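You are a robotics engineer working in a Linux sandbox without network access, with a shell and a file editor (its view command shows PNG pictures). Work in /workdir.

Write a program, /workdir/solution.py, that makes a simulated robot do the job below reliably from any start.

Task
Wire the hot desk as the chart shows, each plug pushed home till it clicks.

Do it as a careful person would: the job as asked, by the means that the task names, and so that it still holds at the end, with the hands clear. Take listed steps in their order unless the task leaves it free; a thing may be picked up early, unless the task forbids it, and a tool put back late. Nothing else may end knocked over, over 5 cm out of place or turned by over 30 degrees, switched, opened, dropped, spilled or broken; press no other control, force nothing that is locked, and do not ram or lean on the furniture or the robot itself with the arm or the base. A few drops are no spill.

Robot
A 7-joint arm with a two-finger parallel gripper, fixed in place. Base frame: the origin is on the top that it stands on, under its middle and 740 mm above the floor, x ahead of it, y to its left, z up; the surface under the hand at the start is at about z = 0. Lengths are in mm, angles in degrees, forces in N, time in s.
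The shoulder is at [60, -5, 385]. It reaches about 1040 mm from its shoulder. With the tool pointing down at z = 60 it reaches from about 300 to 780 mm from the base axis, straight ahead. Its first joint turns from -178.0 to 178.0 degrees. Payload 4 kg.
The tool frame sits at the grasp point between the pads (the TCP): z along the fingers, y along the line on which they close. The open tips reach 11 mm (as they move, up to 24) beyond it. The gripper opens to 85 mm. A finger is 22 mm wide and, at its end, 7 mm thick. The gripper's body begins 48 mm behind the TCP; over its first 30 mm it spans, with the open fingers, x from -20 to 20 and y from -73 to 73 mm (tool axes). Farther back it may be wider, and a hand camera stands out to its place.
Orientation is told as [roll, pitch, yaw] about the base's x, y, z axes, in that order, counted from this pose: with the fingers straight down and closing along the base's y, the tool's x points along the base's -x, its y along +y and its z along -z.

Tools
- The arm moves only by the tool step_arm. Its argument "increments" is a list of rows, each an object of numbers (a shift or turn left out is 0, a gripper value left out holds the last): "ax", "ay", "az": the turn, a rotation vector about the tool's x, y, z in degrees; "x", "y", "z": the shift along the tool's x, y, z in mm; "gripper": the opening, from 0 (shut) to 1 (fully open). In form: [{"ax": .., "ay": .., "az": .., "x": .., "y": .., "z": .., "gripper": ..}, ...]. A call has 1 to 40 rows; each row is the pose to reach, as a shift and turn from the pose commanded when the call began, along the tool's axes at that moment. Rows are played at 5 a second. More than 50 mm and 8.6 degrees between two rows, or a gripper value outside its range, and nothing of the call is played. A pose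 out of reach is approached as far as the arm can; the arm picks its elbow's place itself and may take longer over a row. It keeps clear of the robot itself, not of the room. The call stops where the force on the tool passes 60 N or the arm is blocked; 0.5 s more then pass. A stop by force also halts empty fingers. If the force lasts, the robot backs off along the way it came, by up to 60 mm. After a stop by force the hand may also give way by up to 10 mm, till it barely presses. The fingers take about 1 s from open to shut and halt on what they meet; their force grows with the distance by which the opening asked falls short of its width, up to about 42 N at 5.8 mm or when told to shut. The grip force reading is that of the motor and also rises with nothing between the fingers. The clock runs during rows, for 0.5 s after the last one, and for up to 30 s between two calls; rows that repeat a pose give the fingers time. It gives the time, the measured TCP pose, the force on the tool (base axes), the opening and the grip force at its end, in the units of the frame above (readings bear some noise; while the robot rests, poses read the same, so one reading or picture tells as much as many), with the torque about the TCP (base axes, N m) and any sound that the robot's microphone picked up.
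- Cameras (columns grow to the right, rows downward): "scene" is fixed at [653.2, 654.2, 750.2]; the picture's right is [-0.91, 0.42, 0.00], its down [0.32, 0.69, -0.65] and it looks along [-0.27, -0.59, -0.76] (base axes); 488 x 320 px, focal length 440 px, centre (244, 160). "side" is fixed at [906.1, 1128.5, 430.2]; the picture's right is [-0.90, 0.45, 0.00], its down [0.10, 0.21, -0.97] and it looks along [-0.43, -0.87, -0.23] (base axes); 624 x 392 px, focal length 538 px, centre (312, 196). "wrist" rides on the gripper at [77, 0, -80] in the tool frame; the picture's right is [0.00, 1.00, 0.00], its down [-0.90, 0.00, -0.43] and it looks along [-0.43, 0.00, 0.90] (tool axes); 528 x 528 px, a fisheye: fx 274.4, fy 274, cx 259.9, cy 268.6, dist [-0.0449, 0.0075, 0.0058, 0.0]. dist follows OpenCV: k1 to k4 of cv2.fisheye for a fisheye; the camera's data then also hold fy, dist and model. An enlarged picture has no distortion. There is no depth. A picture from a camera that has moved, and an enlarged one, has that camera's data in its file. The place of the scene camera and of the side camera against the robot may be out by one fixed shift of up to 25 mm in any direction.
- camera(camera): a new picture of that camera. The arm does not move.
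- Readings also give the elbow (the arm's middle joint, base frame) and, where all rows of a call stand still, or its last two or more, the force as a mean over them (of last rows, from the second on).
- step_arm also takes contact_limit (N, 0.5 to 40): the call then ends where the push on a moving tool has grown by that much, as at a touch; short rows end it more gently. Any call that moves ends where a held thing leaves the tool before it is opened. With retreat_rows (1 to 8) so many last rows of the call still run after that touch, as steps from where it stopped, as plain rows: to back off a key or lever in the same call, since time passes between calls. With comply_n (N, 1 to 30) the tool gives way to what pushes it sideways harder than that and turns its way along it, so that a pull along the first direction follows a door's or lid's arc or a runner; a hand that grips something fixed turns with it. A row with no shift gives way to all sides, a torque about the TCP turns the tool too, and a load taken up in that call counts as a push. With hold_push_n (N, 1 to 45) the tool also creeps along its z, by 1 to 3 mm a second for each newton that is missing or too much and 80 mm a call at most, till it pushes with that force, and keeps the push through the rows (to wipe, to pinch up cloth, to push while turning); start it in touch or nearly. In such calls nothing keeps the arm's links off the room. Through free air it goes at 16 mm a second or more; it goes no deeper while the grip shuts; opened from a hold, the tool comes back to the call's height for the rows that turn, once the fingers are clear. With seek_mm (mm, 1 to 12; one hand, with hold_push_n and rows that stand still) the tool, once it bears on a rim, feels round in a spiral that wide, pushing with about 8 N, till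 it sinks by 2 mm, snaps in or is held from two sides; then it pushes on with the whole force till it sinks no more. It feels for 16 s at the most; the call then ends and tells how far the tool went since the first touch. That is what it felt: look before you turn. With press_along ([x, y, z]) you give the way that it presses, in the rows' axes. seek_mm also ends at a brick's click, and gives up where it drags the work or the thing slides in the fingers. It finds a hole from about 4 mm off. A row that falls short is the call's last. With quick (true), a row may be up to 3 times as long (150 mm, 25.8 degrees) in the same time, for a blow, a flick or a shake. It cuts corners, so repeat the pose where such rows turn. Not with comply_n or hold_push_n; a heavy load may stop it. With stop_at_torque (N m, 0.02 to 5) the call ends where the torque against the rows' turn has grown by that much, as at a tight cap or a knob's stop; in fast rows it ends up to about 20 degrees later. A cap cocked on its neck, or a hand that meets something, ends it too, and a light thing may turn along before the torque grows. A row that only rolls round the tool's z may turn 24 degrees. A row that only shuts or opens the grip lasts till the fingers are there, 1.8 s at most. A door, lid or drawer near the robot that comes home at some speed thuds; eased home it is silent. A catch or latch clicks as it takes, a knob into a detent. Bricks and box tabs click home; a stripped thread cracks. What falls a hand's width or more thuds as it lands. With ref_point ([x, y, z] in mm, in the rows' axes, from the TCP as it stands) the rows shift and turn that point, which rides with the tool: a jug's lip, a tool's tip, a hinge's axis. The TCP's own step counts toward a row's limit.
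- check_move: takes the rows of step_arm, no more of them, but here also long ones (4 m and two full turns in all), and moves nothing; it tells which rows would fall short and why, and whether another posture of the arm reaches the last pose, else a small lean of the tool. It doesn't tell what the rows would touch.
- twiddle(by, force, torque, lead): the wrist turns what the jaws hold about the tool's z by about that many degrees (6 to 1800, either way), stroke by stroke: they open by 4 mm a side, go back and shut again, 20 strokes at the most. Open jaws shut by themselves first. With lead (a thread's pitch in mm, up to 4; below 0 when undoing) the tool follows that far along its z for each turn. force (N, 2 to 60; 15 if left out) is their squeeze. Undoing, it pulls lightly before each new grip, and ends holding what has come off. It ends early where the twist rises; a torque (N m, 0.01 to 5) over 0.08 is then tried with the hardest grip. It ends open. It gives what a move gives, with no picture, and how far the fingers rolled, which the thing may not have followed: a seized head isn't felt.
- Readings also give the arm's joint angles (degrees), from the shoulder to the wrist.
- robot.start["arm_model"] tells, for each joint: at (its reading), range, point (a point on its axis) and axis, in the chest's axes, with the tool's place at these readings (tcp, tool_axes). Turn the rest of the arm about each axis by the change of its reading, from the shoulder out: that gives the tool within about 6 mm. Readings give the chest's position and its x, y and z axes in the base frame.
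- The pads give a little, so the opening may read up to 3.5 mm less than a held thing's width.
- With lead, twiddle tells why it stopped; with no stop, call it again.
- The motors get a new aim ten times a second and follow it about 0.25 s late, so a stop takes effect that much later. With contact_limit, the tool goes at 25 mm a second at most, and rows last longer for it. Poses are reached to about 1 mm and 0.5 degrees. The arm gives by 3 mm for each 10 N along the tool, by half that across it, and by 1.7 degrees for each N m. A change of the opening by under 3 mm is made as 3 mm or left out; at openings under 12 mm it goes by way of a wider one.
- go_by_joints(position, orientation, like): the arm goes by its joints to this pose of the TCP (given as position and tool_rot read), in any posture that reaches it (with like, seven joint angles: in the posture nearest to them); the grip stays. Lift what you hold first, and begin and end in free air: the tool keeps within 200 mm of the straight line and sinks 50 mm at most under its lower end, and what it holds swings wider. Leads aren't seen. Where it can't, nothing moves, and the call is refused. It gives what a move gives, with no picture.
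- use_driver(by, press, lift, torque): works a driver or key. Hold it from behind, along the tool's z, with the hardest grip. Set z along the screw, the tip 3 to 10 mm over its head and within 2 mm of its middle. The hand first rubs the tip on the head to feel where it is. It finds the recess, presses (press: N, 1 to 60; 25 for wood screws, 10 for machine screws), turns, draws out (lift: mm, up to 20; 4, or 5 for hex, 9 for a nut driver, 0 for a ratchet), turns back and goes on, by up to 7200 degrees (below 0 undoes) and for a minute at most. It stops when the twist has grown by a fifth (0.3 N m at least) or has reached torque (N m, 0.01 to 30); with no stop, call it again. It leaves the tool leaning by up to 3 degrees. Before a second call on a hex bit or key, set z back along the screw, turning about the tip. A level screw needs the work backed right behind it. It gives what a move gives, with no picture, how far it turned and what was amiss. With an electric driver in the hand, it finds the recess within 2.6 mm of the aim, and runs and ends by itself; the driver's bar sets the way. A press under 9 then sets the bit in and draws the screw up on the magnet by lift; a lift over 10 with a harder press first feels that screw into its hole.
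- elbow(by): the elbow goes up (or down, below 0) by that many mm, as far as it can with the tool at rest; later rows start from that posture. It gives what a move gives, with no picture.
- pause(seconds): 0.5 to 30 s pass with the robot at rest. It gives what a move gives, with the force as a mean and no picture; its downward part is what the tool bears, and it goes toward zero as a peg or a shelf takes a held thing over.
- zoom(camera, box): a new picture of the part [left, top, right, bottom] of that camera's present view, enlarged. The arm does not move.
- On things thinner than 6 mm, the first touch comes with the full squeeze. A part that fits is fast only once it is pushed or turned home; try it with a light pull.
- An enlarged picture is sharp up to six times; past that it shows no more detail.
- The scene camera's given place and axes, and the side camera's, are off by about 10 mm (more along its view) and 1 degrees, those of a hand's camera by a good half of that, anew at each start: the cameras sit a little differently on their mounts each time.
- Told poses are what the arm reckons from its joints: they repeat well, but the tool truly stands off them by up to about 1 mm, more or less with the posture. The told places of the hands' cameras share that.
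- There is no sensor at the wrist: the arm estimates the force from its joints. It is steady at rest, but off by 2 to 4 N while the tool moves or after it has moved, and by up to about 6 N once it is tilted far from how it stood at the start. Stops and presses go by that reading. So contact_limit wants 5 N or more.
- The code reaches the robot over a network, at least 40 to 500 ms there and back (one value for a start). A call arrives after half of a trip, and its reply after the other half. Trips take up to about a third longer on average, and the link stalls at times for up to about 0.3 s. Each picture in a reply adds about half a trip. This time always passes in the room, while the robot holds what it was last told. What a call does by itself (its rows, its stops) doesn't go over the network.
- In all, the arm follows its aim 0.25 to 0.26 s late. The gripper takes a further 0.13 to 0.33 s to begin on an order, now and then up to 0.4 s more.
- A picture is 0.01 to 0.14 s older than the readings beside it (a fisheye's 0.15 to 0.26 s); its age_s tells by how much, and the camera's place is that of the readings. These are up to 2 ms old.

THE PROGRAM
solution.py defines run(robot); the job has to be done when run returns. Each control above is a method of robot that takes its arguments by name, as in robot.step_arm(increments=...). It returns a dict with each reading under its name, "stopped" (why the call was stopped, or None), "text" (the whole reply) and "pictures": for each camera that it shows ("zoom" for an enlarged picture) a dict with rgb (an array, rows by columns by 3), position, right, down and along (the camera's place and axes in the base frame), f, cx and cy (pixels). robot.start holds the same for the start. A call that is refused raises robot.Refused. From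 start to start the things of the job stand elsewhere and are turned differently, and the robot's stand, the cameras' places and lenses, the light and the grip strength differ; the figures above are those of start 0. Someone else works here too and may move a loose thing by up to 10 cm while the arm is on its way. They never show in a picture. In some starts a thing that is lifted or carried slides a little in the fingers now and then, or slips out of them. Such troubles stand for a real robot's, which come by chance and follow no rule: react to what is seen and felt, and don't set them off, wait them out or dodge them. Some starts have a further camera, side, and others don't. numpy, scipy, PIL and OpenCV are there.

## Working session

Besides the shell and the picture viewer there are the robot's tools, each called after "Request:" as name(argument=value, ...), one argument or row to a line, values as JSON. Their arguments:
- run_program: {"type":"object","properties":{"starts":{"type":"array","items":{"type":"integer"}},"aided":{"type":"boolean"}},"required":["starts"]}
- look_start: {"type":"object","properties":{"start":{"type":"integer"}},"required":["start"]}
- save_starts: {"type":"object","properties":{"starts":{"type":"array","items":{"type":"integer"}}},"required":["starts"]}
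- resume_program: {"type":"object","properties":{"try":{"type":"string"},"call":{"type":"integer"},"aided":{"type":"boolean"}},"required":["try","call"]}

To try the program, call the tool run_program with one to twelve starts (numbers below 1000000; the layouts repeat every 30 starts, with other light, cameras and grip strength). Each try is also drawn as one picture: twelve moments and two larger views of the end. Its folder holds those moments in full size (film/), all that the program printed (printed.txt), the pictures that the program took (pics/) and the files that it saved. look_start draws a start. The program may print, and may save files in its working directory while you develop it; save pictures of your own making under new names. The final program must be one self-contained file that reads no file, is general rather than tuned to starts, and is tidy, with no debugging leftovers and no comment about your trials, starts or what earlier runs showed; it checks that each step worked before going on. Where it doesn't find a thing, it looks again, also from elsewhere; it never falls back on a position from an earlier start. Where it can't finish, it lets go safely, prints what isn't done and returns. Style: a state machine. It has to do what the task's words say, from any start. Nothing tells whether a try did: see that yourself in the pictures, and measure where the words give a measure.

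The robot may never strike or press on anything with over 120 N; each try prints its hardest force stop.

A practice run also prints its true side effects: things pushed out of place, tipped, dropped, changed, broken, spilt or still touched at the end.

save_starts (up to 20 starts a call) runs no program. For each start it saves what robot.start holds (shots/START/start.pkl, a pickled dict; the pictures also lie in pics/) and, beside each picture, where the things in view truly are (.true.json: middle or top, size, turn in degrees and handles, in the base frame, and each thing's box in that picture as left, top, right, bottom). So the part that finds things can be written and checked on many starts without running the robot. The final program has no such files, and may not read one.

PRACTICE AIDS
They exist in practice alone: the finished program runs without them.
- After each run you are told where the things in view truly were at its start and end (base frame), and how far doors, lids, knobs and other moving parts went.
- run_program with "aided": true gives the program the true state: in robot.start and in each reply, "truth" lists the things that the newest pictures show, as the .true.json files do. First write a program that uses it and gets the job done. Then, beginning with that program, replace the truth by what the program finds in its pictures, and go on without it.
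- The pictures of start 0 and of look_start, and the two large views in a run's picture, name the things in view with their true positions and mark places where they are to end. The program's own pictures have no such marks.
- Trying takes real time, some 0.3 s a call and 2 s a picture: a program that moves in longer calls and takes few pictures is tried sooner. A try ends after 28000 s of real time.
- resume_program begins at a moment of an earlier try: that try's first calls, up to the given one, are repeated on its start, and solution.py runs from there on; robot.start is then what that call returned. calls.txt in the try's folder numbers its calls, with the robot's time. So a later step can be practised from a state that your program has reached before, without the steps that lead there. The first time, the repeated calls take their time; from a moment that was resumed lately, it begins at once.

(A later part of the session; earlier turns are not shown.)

View /workdir/runs/024_start123/film.png

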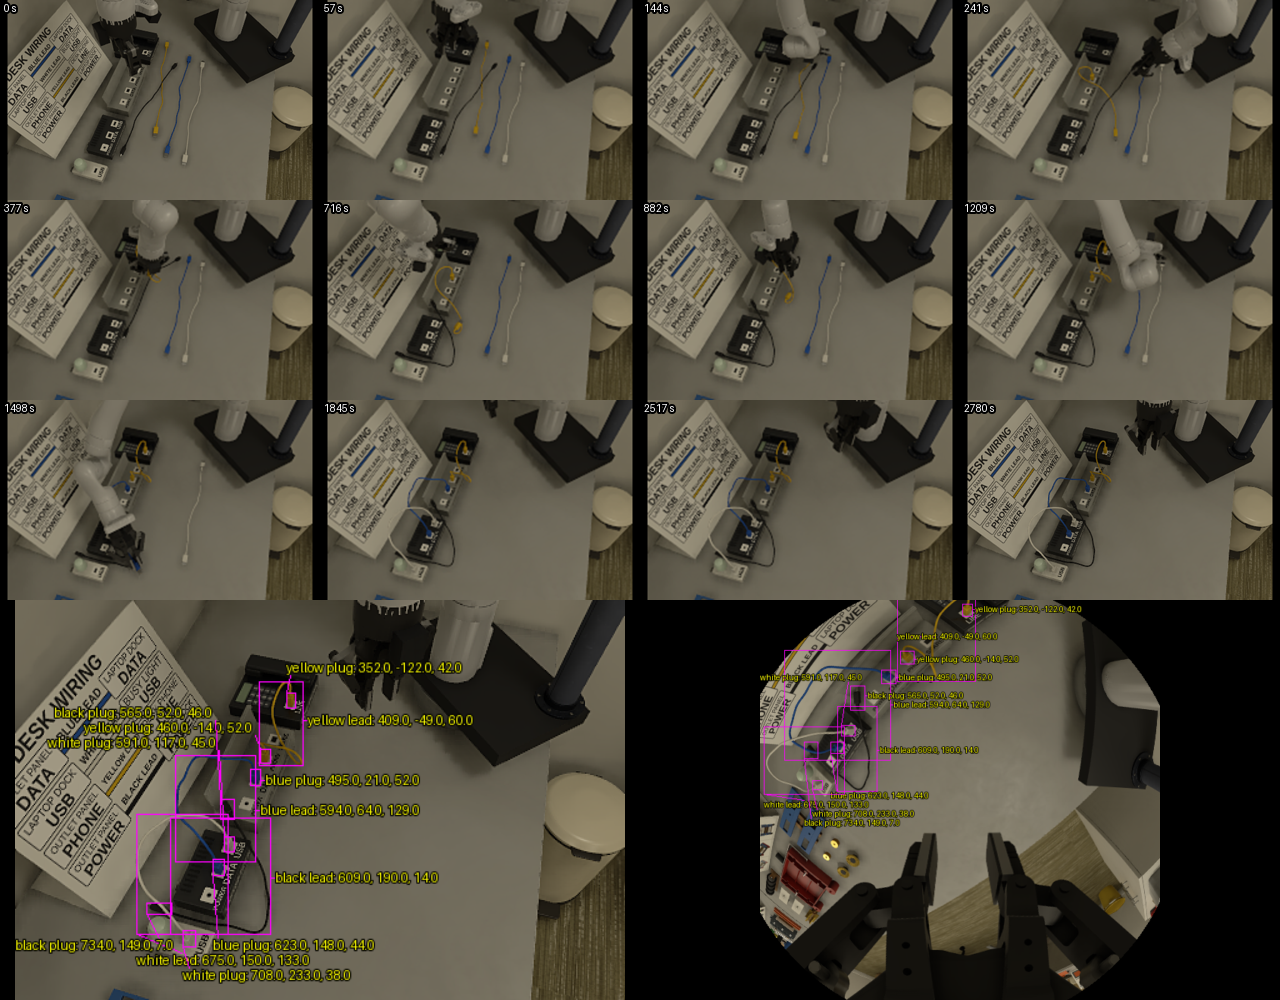

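```bash
cd /workdir && wc -l src/*.py && cat build.sh && cat src/a_geom.py src/b_arm.py
```

```text
   191 src/a_geom.py
   454 src/b_arm.py
   132 src/c_sockets.py
   300 src/d_plugs.py
    48 src/dev_collect.py
    62 src/dev_log.py
     2 src/dev_x.py
   143 src/e_plan.py
   313 src/f_desk.py
   559 src/g_job.py
  2204 total
#!/bin/bash
cd /workdir
if [ "$1" = final ]; then cat src/[a-z]_*.py | grep -v '# DEV$' > solution.py; else cat src/[a-z]_*.py src/dev_log.py $1 > solution.py; fi
python3 -m py_compile solution.py && wc -l solution.py
"""Wire the hot desk: find the sockets and the leads, then push every plug home.

Lengths are in mm and angles in degrees.  A pose is a 4 x 4 matrix in the base frame.
"""
from collections import namedtuple
from functools import lru_cache
from itertools import islice, product

import cv2
import numpy as np
from numpy.lib.stride_tricks import sliding_window_view
from scipy import ndimage
from scipy.optimize import least_squares
from scipy.spatial.transform import Rotation

# ------------------------------------------------------------------ the job

# Sizes are (length, width, thickness); the body's edges are rounded, the nose's tip chamfered.
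Kind = namedtuple("Kind", "body nose rounding chamfer")
KINDS = {
    "modular": Kind((26.0, 15.0, 13.0), (13.0, 11.7, 8.0), 2.5, 1.5),
    "usb": Kind((26.0, 16.0, 10.0), (9.0, 12.0, 4.5), 2.5, 1.0),
    "barrel": Kind((26.0, 12.0, 12.0), (10.0, 5.5, 5.5), 2.5, 2.5),
}
BOOT_LENGTH, BOOT_RADII = 10.0, (3.8, 2.6)

# The sockets stand in one row: kind, distance along the row, height over the desk.
Port = namedtuple("Port", "kind along height")
PORTS = {
    "light USB": Port("usb", 0, 24),
    "dock POWER": Port("barrel", 75, 32),
    "dock DATA": Port("modular", 120, 32),
    "dock USB": Port("usb", 165, 32),
    "panel POWER": Port("barrel", 250, 40),
    "panel DATA": Port("modular", 300, 40),
    "panel PHONE": Port("modular", 350, 40),
    "panel SPARE": Port("modular", 400, 40),
    "phone LINE": Port("modular", 502, 30),
}
HOLES = {"modular": (13.6, 9.6), "usb": (13.8, 6.3), "barrel": (7.2, 7.2)}
PLATE = (24.6, 22.6)

# The wiring chart.
CHART = {
    "blue": ("panel DATA", "dock DATA"),
    "white": ("dock USB", "light USB"),
    "yellow": ("panel PHONE", "phone LINE"),
    "black": ("panel POWER", "dock POWER"),
}


def kind_of(colour):
    return KINDS[PORTS[CHART[colour][0]].kind]


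class Setback(Exception):
    """A step did not work."""


class NoWay(Setback):
    """The arm cannot get to where it was to go."""


# ------------------------------------------------------------------ geometry

UP = np.array([0.0, 0.0, 1.0])
TOOL_DOWN = np.diag([-1.0, 1.0, -1.0])


def unit(v):
    v = np.asarray(v, float)
    return v / np.linalg.norm(v, axis=-1, keepdims=True)


def level(angle):
    """The horizontal direction at this bearing."""
    return np.array([np.cos(np.radians(angle)), np.sin(np.radians(angle)), 0.0])


def bearing(v):
    return np.degrees(np.arctan2(v[1], v[0]))


def wrap(angle):
    return (angle + 180.0) % 360.0 - 180.0


def turn(vector):
    return Rotation.from_rotvec(np.array(vector, float), degrees=True).as_matrix()


def turn_vector(matrix):
    return Rotation.from_matrix(matrix).as_rotvec(degrees=True)


def pose(place=(0, 0, 0), axes=None):
    T = np.eye(4)
    T[:3, 3] = place
    if axes is not None:
        T[:3, :3] = axes
    return T


def frame(place, x, z):
    """The pose with this x axis, and its z axis as near to z as can be."""
    x = unit(x)
    y = unit(np.cross(z, x))
    return pose(place, np.column_stack([x, y, np.cross(x, y)]))


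def inverse(T):
    return pose(-T[:3, :3].T @ T[:3, 3], T[:3, :3].T)


def place_in(T, points):
    return np.asarray(points, float) @ T[:3, :3].T + T[:3, 3]


def shifted(T, by):
    return pose(T[:3, 3] + by, T[:3, :3])


def gap(A, B):
    """Distance and angle between two poses."""
    cosine = (np.trace(A[:3, :3].T @ B[:3, :3]) - 1) / 2
    return np.linalg.norm(A[:3, 3] - B[:3, 3]), np.degrees(np.arccos(np.clip(cosine, -1, 1)))


def between(A, B, mm, degrees):
    """Evenly spaced poses from A (left out) to B."""
    distance, angle = gap(A, B)
    count = max(1, int(np.ceil(max(distance / mm, angle / degrees))))
    parts = np.arange(1, count + 1)[:, None] / count
    turns = turn(parts * turn_vector(A[:3, :3].T @ B[:3, :3]))
    places = A[:3, 3] + parts * (B[:3, 3] - A[:3, 3])
    return [pose(p, A[:3, :3] @ R) for p, R in zip(places, turns)]


def chain(keys):
    """Closely spaced poses through these."""
    return keys[:1] + [T for A, B in zip(keys, keys[1:]) for T in between(A, B, 30, 10)]


def pose_of(reply):
    axes = Rotation.from_euler("xyz", reply["tool_rot"], degrees=True).as_matrix()
    return pose(reply["position"], axes @ TOOL_DOWN)


class View:
    """A picture with the pose of its camera (x right, y down, z along)."""

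    def __init__(self, picture, correction=None):
        self.rgb = picture["rgb"]
        axes = np.column_stack([picture["right"], picture["down"], picture["along"]])
        self.told = pose(picture["position"], Rotation.from_matrix(axes).as_matrix())
        self.pose = self.told if correction is None else correction @ self.told
        self.focal = np.array([picture["f"], picture.get("fy", picture["f"])])
        self.centre = np.array([picture["cx"], picture["cy"]])
        self.fisheye = picture["dist"] if picture.get("model") == "fisheye" else None

    @property
    def eye(self):
        return self.pose[:3, 3]

    def pixels(self, points):
        p = (np.asarray(points, float) - self.eye) @ self.pose[:3, :3]
        if self.fisheye is None:
            scale = 1 / np.maximum(p[..., 2], 1e-3)
        else:
            radius = np.maximum(np.hypot(p[..., 0], p[..., 1]), 1e-9)
            t = np.arctan2(radius, p[..., 2])
            scale = t * np.polyval([*self.fisheye[::-1], 1.0], t * t) / radius
        return self.centre + self.focal * p[..., :2] * scale[..., None]

    def shows(self, points, border=2):
        uv = self.pixels(points)
        return np.all((uv > border) & (uv < np.array(self.rgb.shape[1::-1]) - border), axis=-1)

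    def colours(self, points, image=None):
        """The picture's colours at a two-dimensional array of points."""
        uv = (self.pixels(points) - 0.5).astype(np.float32)
        image = self.rgb.astype(np.float32) if image is None else image
        return cv2.remap(image, uv[..., 0], uv[..., 1], cv2.INTER_LINEAR,
                         borderMode=cv2.BORDER_REPLICATE)


def lattice(T, xs, ys):
    """Points in the x-y plane of a pose: rows follow ys, columns xs."""
    return T[:3, 3] + xs[None, :, None] * T[:3, 0] + ys[:, None, None] * T[:3, 1]


# ------------------------------------------------------------------ what must not be touched

FINGER_TIP = 24.0     # how far the nearly shut fingers reach beyond the TCP
FINGER_HALF = 11.0    # half of a finger's width
FULL_OPENING = 85.0
CORD_HEIGHT = 150.0   # the hand travels above the cords that trail over the desk
ARCH_HEIGHT = 260.0   # and above the arches that they make over the sockets


def tip_height(tools):
    return tools[..., 2, 3] + FINGER_TIP * tools[..., 2, 2]


def backed(tool, back, up):
    return shifted(tool, up * UP - back * tool[:3, 2])


def ways_out(tool, height):
    """Poses with the finger tips at a height that lie above or behind a pose of the tool."""
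    rise = max(0.0, height - tip_height(tool))
    upright = pose(tool[:3, 3], tool[:3, :3] @ turn(40 * np.cross(UP, -tool[2, :3])))
    backs = [backed(tool, share * rise, 0) for share in (0.4, 1.0, 0.0, 1.5)] + [upright]
    return [backed(T, 0, max(0.0, height - tip_height(T))) for T in backs]


def hand_balls(opening):
    """Balls (x, y, z, radius) in the tool frame that outline the hand."""
    pad = opening / 2
    finger = [(11, pad, 24), (11, pad + 7, 24), (11, pad + 7, 5), (7, pad + 14, 16),
              (7, pad + 14, 2), (11, pad + 14, -13), (13, pad + 22, -17), (13, pad + 30, -19),
              (20, 25, -48), (20, 42, -85), (14, 67, -68)]
    links = [(13, pad + 33, -25), (14, pad / 2 + 48, -45), (14, 67, -68)]
    finger += [p for a, b in zip(links, links[1:]) for p in np.linspace(a, b, 4)[:3]]
    balls = [(i * x, j * y, z, 0) for x, y, z in finger for i in (-1, 1) for j in (-1, 1)]
    camera = [(66, -90), (90, -77), (102, -102), (79, -116)]
    balls += [(x, y, z, 0) for x, z in camera for y in (-15, 15)]
    balls += [(-54, y, z, 0) for y in (-22, 0, 22) for z in (-78, -122)]
    balls += [(68, y, -148, 16) for y in (-33, 0, 33)]
    balls += [(0, 0, z, 40) for z in (-120, -150, -185)]
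    balls += [(0, 0, z, 47) for z in (-225, -265, -310)]
    return np.array(balls, float)


def body_height(tool):
    """How high the hand is over the desk, its fingers aside."""
    balls = hand_balls(30.0)
    balls = balls[balls[:, 2] < -40]
    return (place_in(tool, balls[:, :3])[:, 2] - balls[:, 3]).min()


class Room:
    """Boxes around the robot's stand, and later around what stands on the desk."""

    def __init__(self):
        self.boxes, self.row = {}, None
        base = np.eye(4)
        self.add("stand", base, (-75, 133), (-126, 214), (67, 102))
        for angle in (0, 30, 60):
            self.add(f"stand's foot {angle}", pose(axes=turn([0, 0, angle])),
                     (-88, 88), (-88, 88), (0, 67))
        self.add("arm's column", base, (8, 112), (-55, 55), (100, 430))
        self.add("stand's pole", base, (-85, -10), (122, 198), (100, 1500))

    def add(self, name, T, *spans):
        spans = np.array(spans, float)
        self.boxes[name] = (T[:3, :3], place_in(T, spans.mean(axis=1)), np.ptp(spans, axis=1) / 2)
        self.axes, self.middles, self.halves = map(np.array, zip(*self.boxes.values()))

    def remove(self, name):
        self.boxes.pop(name, None)
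        self.axes, self.middles, self.halves = map(np.array, zip(*self.boxes.values()))

    def furnish(self, row):
        """The row's frame has x along the sockets and y towards the back of the desk."""
        self.row = row
        self.add("light", row, (-24, 25), (-29, 66), (0, 25))
        for angle in (0, 45, 90, 135):
            self.add(f"light's dome {angle}", row @ pose((0, 45, 0), turn([0, 0, angle])),
                     (-18, 18), (-7.5, 7.5), (0, 70))
        self.add("dock", row, (53, 187), (-29, 54), (0, 33))
        self.add("panel", row, (226, 430), (-28, 48), (0, 41))
        self.add("panel's lid", row, (226, 430), (42, 55), (0, 64))
        self.add("top of the lid", row, (226, 430), (48, 58), (0, 86))
        self.add("phone", row, (462, 590), (-29, 120), (0, 31))
        self.add("phone's keys", row, (470, 545), (30, 120), (0, 38))
        self.add("handset", row, (545, 595), (-28, 125), (0, 68))
        for step in range(4):
            self.add(f"chart {step}", row, (-60, 620), (80 + 22 * step, 380), (0, 73 * (step + 1)))
        self.add("low things beside", row, (-400, -108), (-240, 380), (0, 25))
        self.add("tall things beside", row, (-600, -130), (40, 380), (0, 300))
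        self.add("back wall", row, (-1000, 1200), (340, 600), (0, 2000))
        self.add("side wall", row, (890, 1200), (-1000, 600), (0, 2000))

    def cord_heights(self, poses):
        """How high cords may reach under the hand at each of the poses."""
        if self.row is None:
            return np.full(len(poses), CORD_HEIGHT)
        x, y, _ = place_in(inverse(self.row), poses[:, :3, 3]).T
        return np.where((y > -60) & (x > -60) & (x < 570), ARCH_HEIGHT, CORD_HEIGHT)

    def distance(self, points):
        """Signed distance from each point to the nearest box."""
        local = np.einsum("...bi,bij->...bj", points[..., None, :] - self.middles, self.axes)
        beyond = np.abs(local) - self.halves
        outside = np.linalg.norm(np.maximum(beyond, 0), axis=-1)
        return (outside + np.minimum(beyond.max(axis=-1), 0)).min(axis=-1)

    def blocks(self, target, eye):
        """Whether a box stands in the line of sight."""
        return self.distance(np.linspace(target + 30 * unit(eye - target), eye, 20)).min() < 0

    def hidden(self, eye, plane, xs, ys):
        """Which points of a lattice lie in or behind a box, as seen from the eye."""
        mask = np.zeros((len(ys), len(xs)), np.uint8)
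        signs = np.array(list(product((-1, 1), repeat=3)))
        eye = place_in(inverse(plane), eye)
        for axes, middle, half in self.boxes.values():
            corners = place_in(inverse(plane), middle + (signs * half) @ axes.T)
            if corners[:, 2].max() > 0:
                heights = np.clip(corners[:, 2:], 0, 0.9 * eye[2])
                shadow = eye[:2] + (corners[:, :2] - eye[:2]) * eye[2] / (eye[2] - heights)
                shadow = (shadow - [xs[0], ys[0]]) / (xs[1] - xs[0])
                cv2.fillConvexPoly(mask, cv2.convexHull(shadow.astype(np.int32)), 1)
        return mask > 0

    def hand_clearance(self, poses, opening, desk=True):
        """Least free space around the hand at each of the poses."""
        poses = np.asarray(poses)
        balls = hand_balls(opening)
        points = balls[:, :3] @ poses[..., :3, :3].swapaxes(-1, -2) + poses[..., None, :3, 3]
        free = self.distance(points)
        height = points[..., 2] + (0 if desk else 100 * (balls[:, 2] > 0))
        return (np.minimum(free, height) - balls[:, 3]).min(axis=-1)

    def arm_clearance(self, elbows, wrists):
        balls = np.stack([0.4 * SHOULDER + 0.6 * elbows, elbows, 0.67 * elbows + 0.33 * wrists,
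                          0.33 * elbows + 0.67 * wrists], axis=-2)
        return (self.distance(balls) - [52, 68, 52, 48]).min(axis=-1)


# ------------------------------------------------------------------ postures of the arm

SHOULDER = np.array([60.0, 0.0, 385.0])
UPPER_ARM, FOREARM, HAND = 420.8, 314.4, 309.5
JOINT_LOW = np.array([-150.0, 3, -170, 18, -170, -110, -170])
JOINT_HIGH = np.array([150.0, 120, 170, 141, 170, 110, 170])
SWIVELS = np.radians(np.arange(-80.0, 81.0, 5.0))
WRIST_TO_TOOL = np.diag([-1.0, -1.0, 1.0])
# Changes to the posture halfway along a move that may take the hand round an obstacle.
LIFTS = [(0, -lift, 0, -lift / 2, 0, 0, 0) for lift in (0, 15, 35)]
SWERVES = [(swing, -lift, 0, -lift / 2, 0, nod, 0)
           for swing, lift, nod in product((0, -25, 25), (0, 20), (0, -40, 40))]


def about(axis, angles):
    """Rotation matrices about the y (1) or z (2) axis; the angles are in radians."""
    i, j = (axis + 1) % 3, (axis + 2) % 3
    M = np.zeros(np.shape(angles) + (3, 3))
    M[..., axis, axis] = 1
    M[..., i, i] = M[..., j, j] = np.cos(angles)
    M[..., j, i] = np.sin(angles)
    M[..., i, j] = -M[..., j, i]
    return M


def forward(joints):
    """Tool poses, elbows and wrists for rows of joint angles."""
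    q = np.radians(joints).T
    M = about(2, q[0]) @ about(1, q[1])
    elbows = SHOULDER + UPPER_ARM * M[..., 2]
    M = M @ about(2, -q[2]) @ about(1, q[3])
    wrists = elbows + FOREARM * M[..., 2]
    M = M @ about(2, -q[4]) @ about(1, q[5]) @ about(2, -q[6]) @ WRIST_TO_TOOL
    poses = np.tile(np.eye(4), (len(joints), 1, 1))
    poses[:, :3, :3], poses[:, :3, 3] = M, wrists + HAND * M[..., 2]
    return poses, elbows, wrists


def postures(T, room):
    """Joint angles that reach a pose, with a cost for each; it is infinite if they won't do."""
    wrist = T[:3, 3] - HAND * T[:3, 2] - SHOULDER
    reach = np.linalg.norm(wrist)
    if not 200 < reach < UPPER_ARM + FOREARM:
        return np.zeros((2 * len(SWIVELS), 7)), np.full(2 * len(SWIVELS), np.inf)
    line = wrist / reach
    above = unit(UP - line * line[2])
    foot = (UPPER_ARM ** 2 + reach ** 2 - FOREARM ** 2) / (2 * reach)
    out = np.outer(np.cos(SWIVELS), above) + np.outer(np.sin(SWIVELS), np.cross(above, line))
    elbows = foot * line + np.sqrt(UPPER_ARM ** 2 - foot ** 2) * out
    q1, q2 = np.arctan2(elbows[:, 1], elbows[:, 0]), np.arccos(elbows[:, 2] / UPPER_ARM)
    M = about(2, q1) @ about(1, q2)
    fore = np.einsum("nji,nj->ni", M, unit(wrist - elbows))
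    q3, q4 = -np.arctan2(fore[:, 1], fore[:, 0]), np.arccos(fore[:, 2])
    W = (M @ about(2, -q3) @ about(1, q4)).transpose(0, 2, 1) @ T[:3, :3] @ WRIST_TO_TOOL
    q5, q7 = -np.arctan2(W[:, 1, 2], W[:, 0, 2]), -np.arctan2(W[:, 2, 1], -W[:, 2, 0])
    q6 = np.arccos(np.clip(W[:, 2, 2], -1, 1))
    q = np.degrees(np.column_stack([q1, q2, q3, q4, q5, q6, q7]))
    q = np.vstack([q, wrap(q * [1, 1, 1, 1, 1, -1, 1] + [0, 0, 0, 0, 180, 0, 180])])
    margin = np.minimum(q - JOINT_LOW, JOINT_HIGH - q)
    free = np.tile(room.arm_clearance(elbows + SHOULDER, wrist + SHOULDER), 2)
    cost = (np.clip(1 - margin / [15, 15, 15, 8, 20, 12, 20], 0, 1) ** 2).sum(axis=1)
    cost += np.clip(1 - free / 100, 0, 1) ** 2 + 0.3 * np.tile(SWIVELS, 2) ** 2
    cost[(margin.min(axis=1) < 0) | (free < 20)] = np.inf
    return q, cost


def joint_path(poses, room, start=None):
    """The cheapest continuous run of postures through the poses: (cost, joints)."""
    limit = np.array([22, 14, 22, 16, 45, 18, 45])
    q, total = postures(poses[0], room)
    if start is not None:
        change = np.abs(q - start) / limit
        total = np.where(change.max(axis=1) < 1, total + (change ** 2).sum(axis=1), np.inf)
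    stages, parents = [q], []
    for T in poses[1:]:
        if not np.isfinite(total).any():
            break
        q, cost = postures(T, room)
        change = np.abs(q[:, None] - stages[-1][None]) / limit
        steps = np.where(change.max(axis=2) < 1, (change ** 2).sum(axis=2), np.inf) + total
        parents.append(steps.argmin(axis=1))
        total = steps.min(axis=1) + cost
        stages.append(q)
    index = total.argmin()
    if not np.isfinite(total[index]):
        return np.inf, None
    cost, joints = total[index], [stages[-1][index]]
    for q, parent in zip(stages[-2::-1], parents[::-1]):
        index = parent[index]
        joints.append(q[index])
    return cost, np.array(joints[::-1])


def joint_line(a, b, step=6.0):
    return np.linspace(a, b, 2 + int(np.abs(b - a).max() / step))


# ------------------------------------------------------------------ the arm

class Arm:
    """Moves the arm, takes the hand camera's pictures and keeps the latest readings."""

    def __init__(self, robot):
        self.robot = robot
        self.room = Room()
        self.sounds = []
        self.trail = []                # the postures that the arm has gone through
        self.note(robot.start)
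        self.wide = View(robot.start["pictures"]["wrist"])
        self.mount = inverse(self.pose) @ self.wide.told
        self.mount_error = np.eye(4)   # of the camera's told pose, in the tool's frame
        self.drift = np.zeros(3)       # of the camera's told place, in the base frame

    def note(self, reply):
        self.pose = pose_of(reply)
        self.joints = np.array(reply["joint angles"], float)
        self.opening = reply["gripper_width"]
        self.force = np.array(reply.get("mean force", reply["force"]), float)
        self.stopped = reply["stopped"]
        if reply.get("heard"):
            self.sounds.append(str(reply["heard"]))
        return reply

    def heard(self, sound, since):
        return any(sound in entry for entry in self.sounds[since:])

    def play(self, poses, opening=None, **options):
        """One call of step_arm through these poses, reckoned from the measured pose."""
        rows = []
        for T in poses:
            step = inverse(self.pose) @ T
            values = [*step[:3, 3], *turn_vector(step[:3, :3])]
            rows.append(dict(zip(("x", "y", "z", "ax", "ay", "az"), map(float, values))))
            if opening is not None:
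                rows[-1]["gripper"] = float(opening / FULL_OPENING)
        return self.note(self.robot.step_arm(increments=rows, **options))

    def move(self, T, mm=20.0, **options):
        """Go straight to a pose near by.  Tells whether the hand got there."""
        poses = between(self.pose, T, mm, 6.0)
        for first in range(0, len(poses), 38):
            part = poses[first:first + 38]
            self.play(part + part[-1:], **options)
            if self.stopped:
                return False
        distance, angle = gap(self.pose, T)
        return distance < 4 and angle < 2.5

    def settle(self, T):
        """Take out the small error that a move leaves."""
        for _ in range(3):
            distance, angle = gap(self.pose, T)
            if distance < 0.4 and angle < 0.3:
                return
            if not self.move(T):
                raise Setback("the hand does not reach its pose")

    def fingers(self, opening):
        self.play([self.pose] * 5, opening)

    def go(self, joints):
        """One straight move of the joints."""
        T = forward(joints[None])[0][0]
        angles = Rotation.from_matrix(T[:3, :3] @ TOOL_DOWN).as_euler("xyz", degrees=True)
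        try:
            self.note(self.robot.go_by_joints(position=T[:3, 3].tolist(),
                                              orientation=angles.tolist(), like=joints.tolist()))
        except self.robot.Refused:
            self.move(T, contact_limit=25)
        if self.stopped or gap(self.pose, T)[0] > 12:
            raise Setback(f"the arm was held up on its way ({self.stopped})")

    def follow(self, joints):
        """Go through a run of postures, in as few straight joint moves as keep to it."""
        joints = np.vstack([self.joints, joints])
        here = 0
        while here < len(joints) - 1:
            there = here + 1
            while there + 1 < len(joints) and self.keeps_to(joints[here:there + 2]):
                there += 1
            self.go(joints[there])
            self.trail.append(joints[there])
            here = there

    def is_low(self):
        return tip_height(self.pose) < CORD_HEIGHT - 15

    def retreat(self):
        """Go back the way that the arm came, until the fingers are above the cords."""
        while self.trail and self.is_low():
            self.go(self.trail.pop())

    @staticmethod
    def keeps_to(joints):
        if np.abs(joints[-1] - joints[0]).max() > 70:
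            return False
        way = np.r_[0, np.cumsum(np.linalg.norm(np.diff(joints, axis=0), axis=1))]
        straight = joints[0] + np.outer(way / max(way[-1], 1e-6), joints[-1] - joints[0])
        planned, taken = forward(joints)[0], forward(straight)[0]
        probes = np.array([[0, 0, FINGER_TIP, 1], [90, 0, -90, 1], [0, 0, -HAND, 1]]).T
        sag = min(taken[0, 2, 3], taken[-1, 2, 3]) - taken[:, 2, 3].min()
        return np.linalg.norm((planned - taken) @ probes, axis=1).max() < 14 and sag < 35

    def is_free(self, joints, over_cords):
        """Whether the hand can cross the desk through these postures."""
        poses, elbows, wrists = forward(joints)
        free = self.room.hand_clearance(poses, 40.0)
        tips = tip_height(poses)
        ends = np.minimum(np.arange(len(joints)), np.arange(len(joints))[::-1])
        least = self.room.cord_heights(poses) if over_cords else min(*tips[[0, -1]], CORD_HEIGHT)
        return (np.all(free > np.minimum(min(free[0], free[-1]) - 2 + 4 * ends, 30))
                and np.all(tips > least - 15)
                and self.room.arm_clearance(elbows, wrists).min() > 15)

    def raised(self, joints, height):
        """Postures that lift the finger tips from a posture to a height, or None."""
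        T = forward(joints[None])[0][0]
        if tip_height(T) > height - 5:
            return joints[None]
        for out in ways_out(T, height):
            poses = chain([T, out])
            free = self.room.hand_clearance(poses, 30.0)
            path = joint_path(poses, self.room, joints)[1]
            if path is not None and free.min() > min(free[0] - 2, 15):
                return path
        return None

    def route(self, goal, over_cords, bends):
        """Postures that take the hand to a posture, or None; the way may bend in its middle."""
        heights = (CORD_HEIGHT, ARCH_HEIGHT, 330, 420) if over_cords else (230, CORD_HEIGHT, 80, 0)
        for height in heights:
            out, back = self.raised(self.joints, height), self.raised(goal, height)
            if out is None or back is None:
                continue
            for bend in bends:
                middle = np.clip((out[-1] + back[-1]) / 2 + bend, JOINT_LOW, JOINT_HIGH)
                across = np.vstack([joint_line(out[-1], middle), joint_line(middle, back[-1])])
                if self.is_free(across, over_cords):
                    return np.vstack([out, across, back[::-1], goal])
        return None

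    def travel(self, goals):
        """Take the hand to the first of these postures that it can get to."""
        for bends, over_cords, goal in product((LIFTS, SWERVES), (True, False), goals):
            joints = self.route(goal, over_cords, bends)
            if joints is not None:
                return self.follow(joints)
        if not (len(goals) and self.trail and self.is_low()):
            raise NoWay("no free way for the arm")
        self.retreat()
        return self.travel(goals)

    def visit(self, choices, near=None):
        """Take the hand to one of many poses, in a posture close to the joint angles near.

        The poses come in lists, the best list first.
        """
        near = self.joints if near is None else near
        options = []
        for rank, poses in enumerate(choices):
            for T in poses if len(options) <= 12 else ():
                q, cost = postures(T, self.room)
                if np.isfinite(cost).any() and self.room.hand_clearance(T, 40.0) > 25:
                    cost = cost + np.linalg.norm(q - near, axis=1) / 120 + 0.7 * rank
                    options += [(cost[i], q[i]) for i in np.argsort(cost)[:2] if cost[i] < np.inf]
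        self.travel([q for _, q in sorted(options, key=lambda option: option[0])[:10]])

    def hover(self, place, near=None):
        """Take the fingers to a place high over the desk, pointing whichever way suits."""
        ways = [-UP] + [unit(k * level(a) - UP) for k in (0.8, 3) for a in range(0, 360, 60)]
        self.visit([[frame(place, np.cross(level(a), way), way)
                     for way in ways for a in range(0, 360, 45)]], near)

    def aim(self, target, outwards, distance, above_axis, headings=range(0, 360, 20), near=None):
        """Put the camera at a distance from a target, which shows so many degrees over its axis.

        The outward directions come in order of preference.  Headings are the allowed bearings
        of the picture's top.
        """
        to_tool = pose(axes=turn([-above_axis, 0, 0])) @ inverse(self.mount)
        self.visit([[frame(target + distance * out, np.cross(level(top), out), -out) @ to_tool
                     for top in headings if not self.room.blocks(target, target + distance * out)]
                    for out in unit(outwards)], near)
        self.rest()

    def try_aim(self, *look):
        """Aim the camera if there is a way to; tells whether there was."""
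        try:
            self.aim(*look)
        except NoWay:
            return False
        return True

    def rest(self):
        self.note(self.robot.pause(seconds=0.6))

    def correction(self):
        """Takes the camera's told pose to its true one, with the hand where it is now."""
        return self.pose @ self.mount_error @ inverse(shifted(self.pose, self.drift))

    def zoom(self, target, radius):
        """An enlarged picture of what lies within a radius of a target."""
        self.wide.pose = self.pose @ self.mount_error @ self.mount
        size = np.array(self.wide.rgb.shape[1::-1])
        angle = np.arctan2(radius, np.linalg.norm(target - self.wide.eye))
        half = np.clip(self.wide.focal[0] * angle, size[0] / 12, size[0] / 3)
        middle = np.clip(self.wide.pixels(target), half + 1, size - half - 1)
        reply = self.robot.zoom(camera="wrist", box=[*map(float, middle - half),
                                                     *map(float, middle + half)])
        view = View(reply["pictures"]["zoom"], self.correction())
        view.hand = self.pose
        return view
```

```bash
cd /workdir && cat src/c_sockets.py
```

```text
# ------------------------------------------------------------------ finding the sockets

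def clear_of_hand(view, points):
    """Which points show in the part of the hand camera's field that the fingers leave free."""
    ray = unit((points - view.eye) @ view.hand[:3, :3])
    return view.shows(points) & (ray[..., 0] > -0.52 * np.hypot(ray[..., 0], ray[..., 2]))


def plate_likeness(rgb):
    """How much each pixel of a 2 mm plan view looks like a dark hole in a bright plate."""
    grey = np.log(rgb.min(axis=2) + 12)

    def ring(radius):
        angles = np.arange(12) * np.pi / 6
        return np.sort([ndimage.shift(grey, (radius * np.sin(a), radius * np.cos(a)), order=1,
                                      mode="nearest") for a in angles], axis=0)

    plate, device = ring(4.5), ring(9.0)
    return np.clip(np.minimum(plate[1] - grey, plate.mean(axis=0) - device[7]), 0, 0.3)


def find_row(views):
    """The likeliest frame of the row of sockets in overview pictures, and its score (0 to 1)."""
    xs, ys = np.arange(100.0, 1050, 2), np.arange(-450.0, 750, 2)
    points = lattice(pose((0, 0, 35)), xs, ys)
    likeness = np.max([plate_likeness(view.colours(points)) * clear_of_hand(view, points)
                       for view in views], axis=0)
    likeness = cv2.GaussianBlur(ndimage.grey_dilation(likeness, size=3), (0, 0), 1.0)
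    peaks = np.argwhere((likeness == ndimage.maximum_filter(likeness, 5)) & (likeness > 0.05))
    along = np.array([port.along for port in PORTS.values()]) / 2
    angles = np.radians(np.arange(0, 360, 0.5))[:, None]
    best = (0.0, None)
    for (y, x), anchor in product(peaks, along[[2, 5]]):
        X, Y = x + np.cos(angles) * (along - anchor), y + np.sin(angles) * (along - anchor)
        scores = ndimage.map_coordinates(likeness, [Y, X], order=1)[:, 1:].mean(axis=1) / 0.3
        i = scores.argmax()
        if scores[i] > best[0]:
            origin = (xs[0] + 2 * X[i, 0], ys[0] + 2 * Y[i, 0], 0)
            best = (scores[i], frame(origin, level(np.degrees(angles[i, 0])), UP))
    return best


def socket_pattern(name, per_mm):
    """What a socket looks like from above: a dark hole in a bright plate."""
    kind = PORTS[name].kind
    half = np.array(PLATE) / 2 + 2
    x, y = np.meshgrid(*[np.arange(-round(h * per_mm), round(h * per_mm) + 1) / per_mm
                         for h in half])

    def inside(size):
        return np.minimum(size[0] / 2 - np.abs(x), size[1] / 2 - np.abs(y))

    hole = HOLES[kind][0] / 2 - np.hypot(x, y) if kind == "barrel" else inside(HOLES[kind])
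    device = {"light": 0.92, "panel": 0.55}.get(name.split()[0], 0.15)
    shade = device + (1 - device) * np.clip(0.5 + inside(PLATE) / 0.5, 0, 1)
    return (shade - 0.9 * np.clip(0.5 + hole / 0.9, 0, 1)).astype(np.float32)


def find_socket(view, name, near, search):
    """Where a socket's middle shows in the plane of the pose near, or None."""
    per_mm = 4
    pattern = socket_pattern(name, per_mm)
    reach = int(search * per_mm)
    xs, ys = [np.arange(-(n // 2) - reach, n // 2 + reach + 1) / per_mm for n in pattern.shape[::-1]]
    points = lattice(near, xs, ys)
    grey = view.colours(points).mean(axis=2)
    match = cv2.matchTemplate(grey, pattern, cv2.TM_CCOEFF_NORMED)
    y, x = np.unravel_index(match.argmax(), match.shape)
    patch = points[y:y + pattern.shape[0]:6, x:x + pattern.shape[1]:6]
    on_border = not (0 < x < 2 * reach and 0 < y < 2 * reach)
    if match[y, x] < 0.85 or on_border or not clear_of_hand(view, patch).all():
        return None
    fine = [0.5 * (a - c) / (a - 2 * b + c)
            for a, b, c in (match[y, x - 1:x + 2], match[y - 1:y + 2, x])]
    return place_in(near, [(x + fine[0] - reach) / per_mm, (y + fine[1] - reach) / per_mm, 0])


def camera_drift(hands, eyes):
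    """The fixed shift by which the camera's told places stand off the hand's readings."""
    terms = np.vstack([np.hstack([T[:3, :3], np.eye(3)]) for T in hands])
    small = np.diag([0, 0, 0, 1, 1, 1]) * len(hands) / 100
    return np.linalg.solve(terms.T @ terms + small, terms.T @ (eyes - hands[:, :3, 3]).ravel())[3:]


def adjust(sightings, row):
    """Fit the camera's drift and mount and the row's frame to sightings of the sockets.

    A sighting is (socket's name, number of the look, hand's pose, camera's told place, told
    direction).  At each look the hand may stand a little off its readings.
    Also returns by how much the rays miss the sockets.
    """
    names, looks, hands, eyes, rays = (np.array(column) for column in zip(*sightings))
    looks = np.unique(looks, return_inverse=True)[1]
    axes = hands[:, :3, :3]
    drift = camera_drift(hands, eyes)
    eyes = np.einsum("nji,nj->ni", axes, eyes - drift - hands[:, :3, 3])
    rays = np.einsum("nji,nj->ni", axes, rays)
    sockets = [(PORTS[name].along, 0, PORTS[name].height) for name in names]
    spread = np.r_[5, 5, 5, 0.4, 0.4, 0.4, 100, 100, 0.4, 10,
                   np.tile([0.5, 0.5, 0.5, 0.03, 0.03, 0.03], looks.max() + 1)]

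    def unpack(x):
        R = turn(x[3:6])
        error = pose(x[:3] + eyes.mean(axis=0) - R @ eyes.mean(axis=0), R)
        return error, row @ pose(x[6:9], turn([0, 0, x[9]]))

    def misses(x):
        error, fitted = unpack(x)
        off = x[10:].reshape(-1, 6)[looks]
        seen = np.einsum("nji,nj->ni", turn(off[:, 3:]) @ axes,
                         place_in(fitted, sockets) - hands[:, :3, 3] - off[:, :3])
        return np.cross(seen - place_in(error, eyes), rays @ error[:3, :3].T)

    def residuals(x):
        return np.r_[np.arcsinh(misses(x).ravel() / 0.3) * 2, x / spread]

    x = least_squares(residuals, np.zeros(len(spread))).x
    return (drift, *unpack(x), np.linalg.norm(misses(x), axis=1))


def sight_sockets(view, row, look, search):
    """The sightings of all the sockets that show in a picture."""
    sightings = []
    for name, port in PORTS.items():
        near = row @ pose((port.along, 0, port.height))
        place = find_socket(view, name, near, search) if view.shows(near[:3, 3]) else None
        if place is not None:
            ray = view.told[:3, :3] @ view.pose[:3, :3].T @ unit(place - view.eye)
            sightings.append((name, look, view.hand, view.told[:3, 3], ray))
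    return sightings
```

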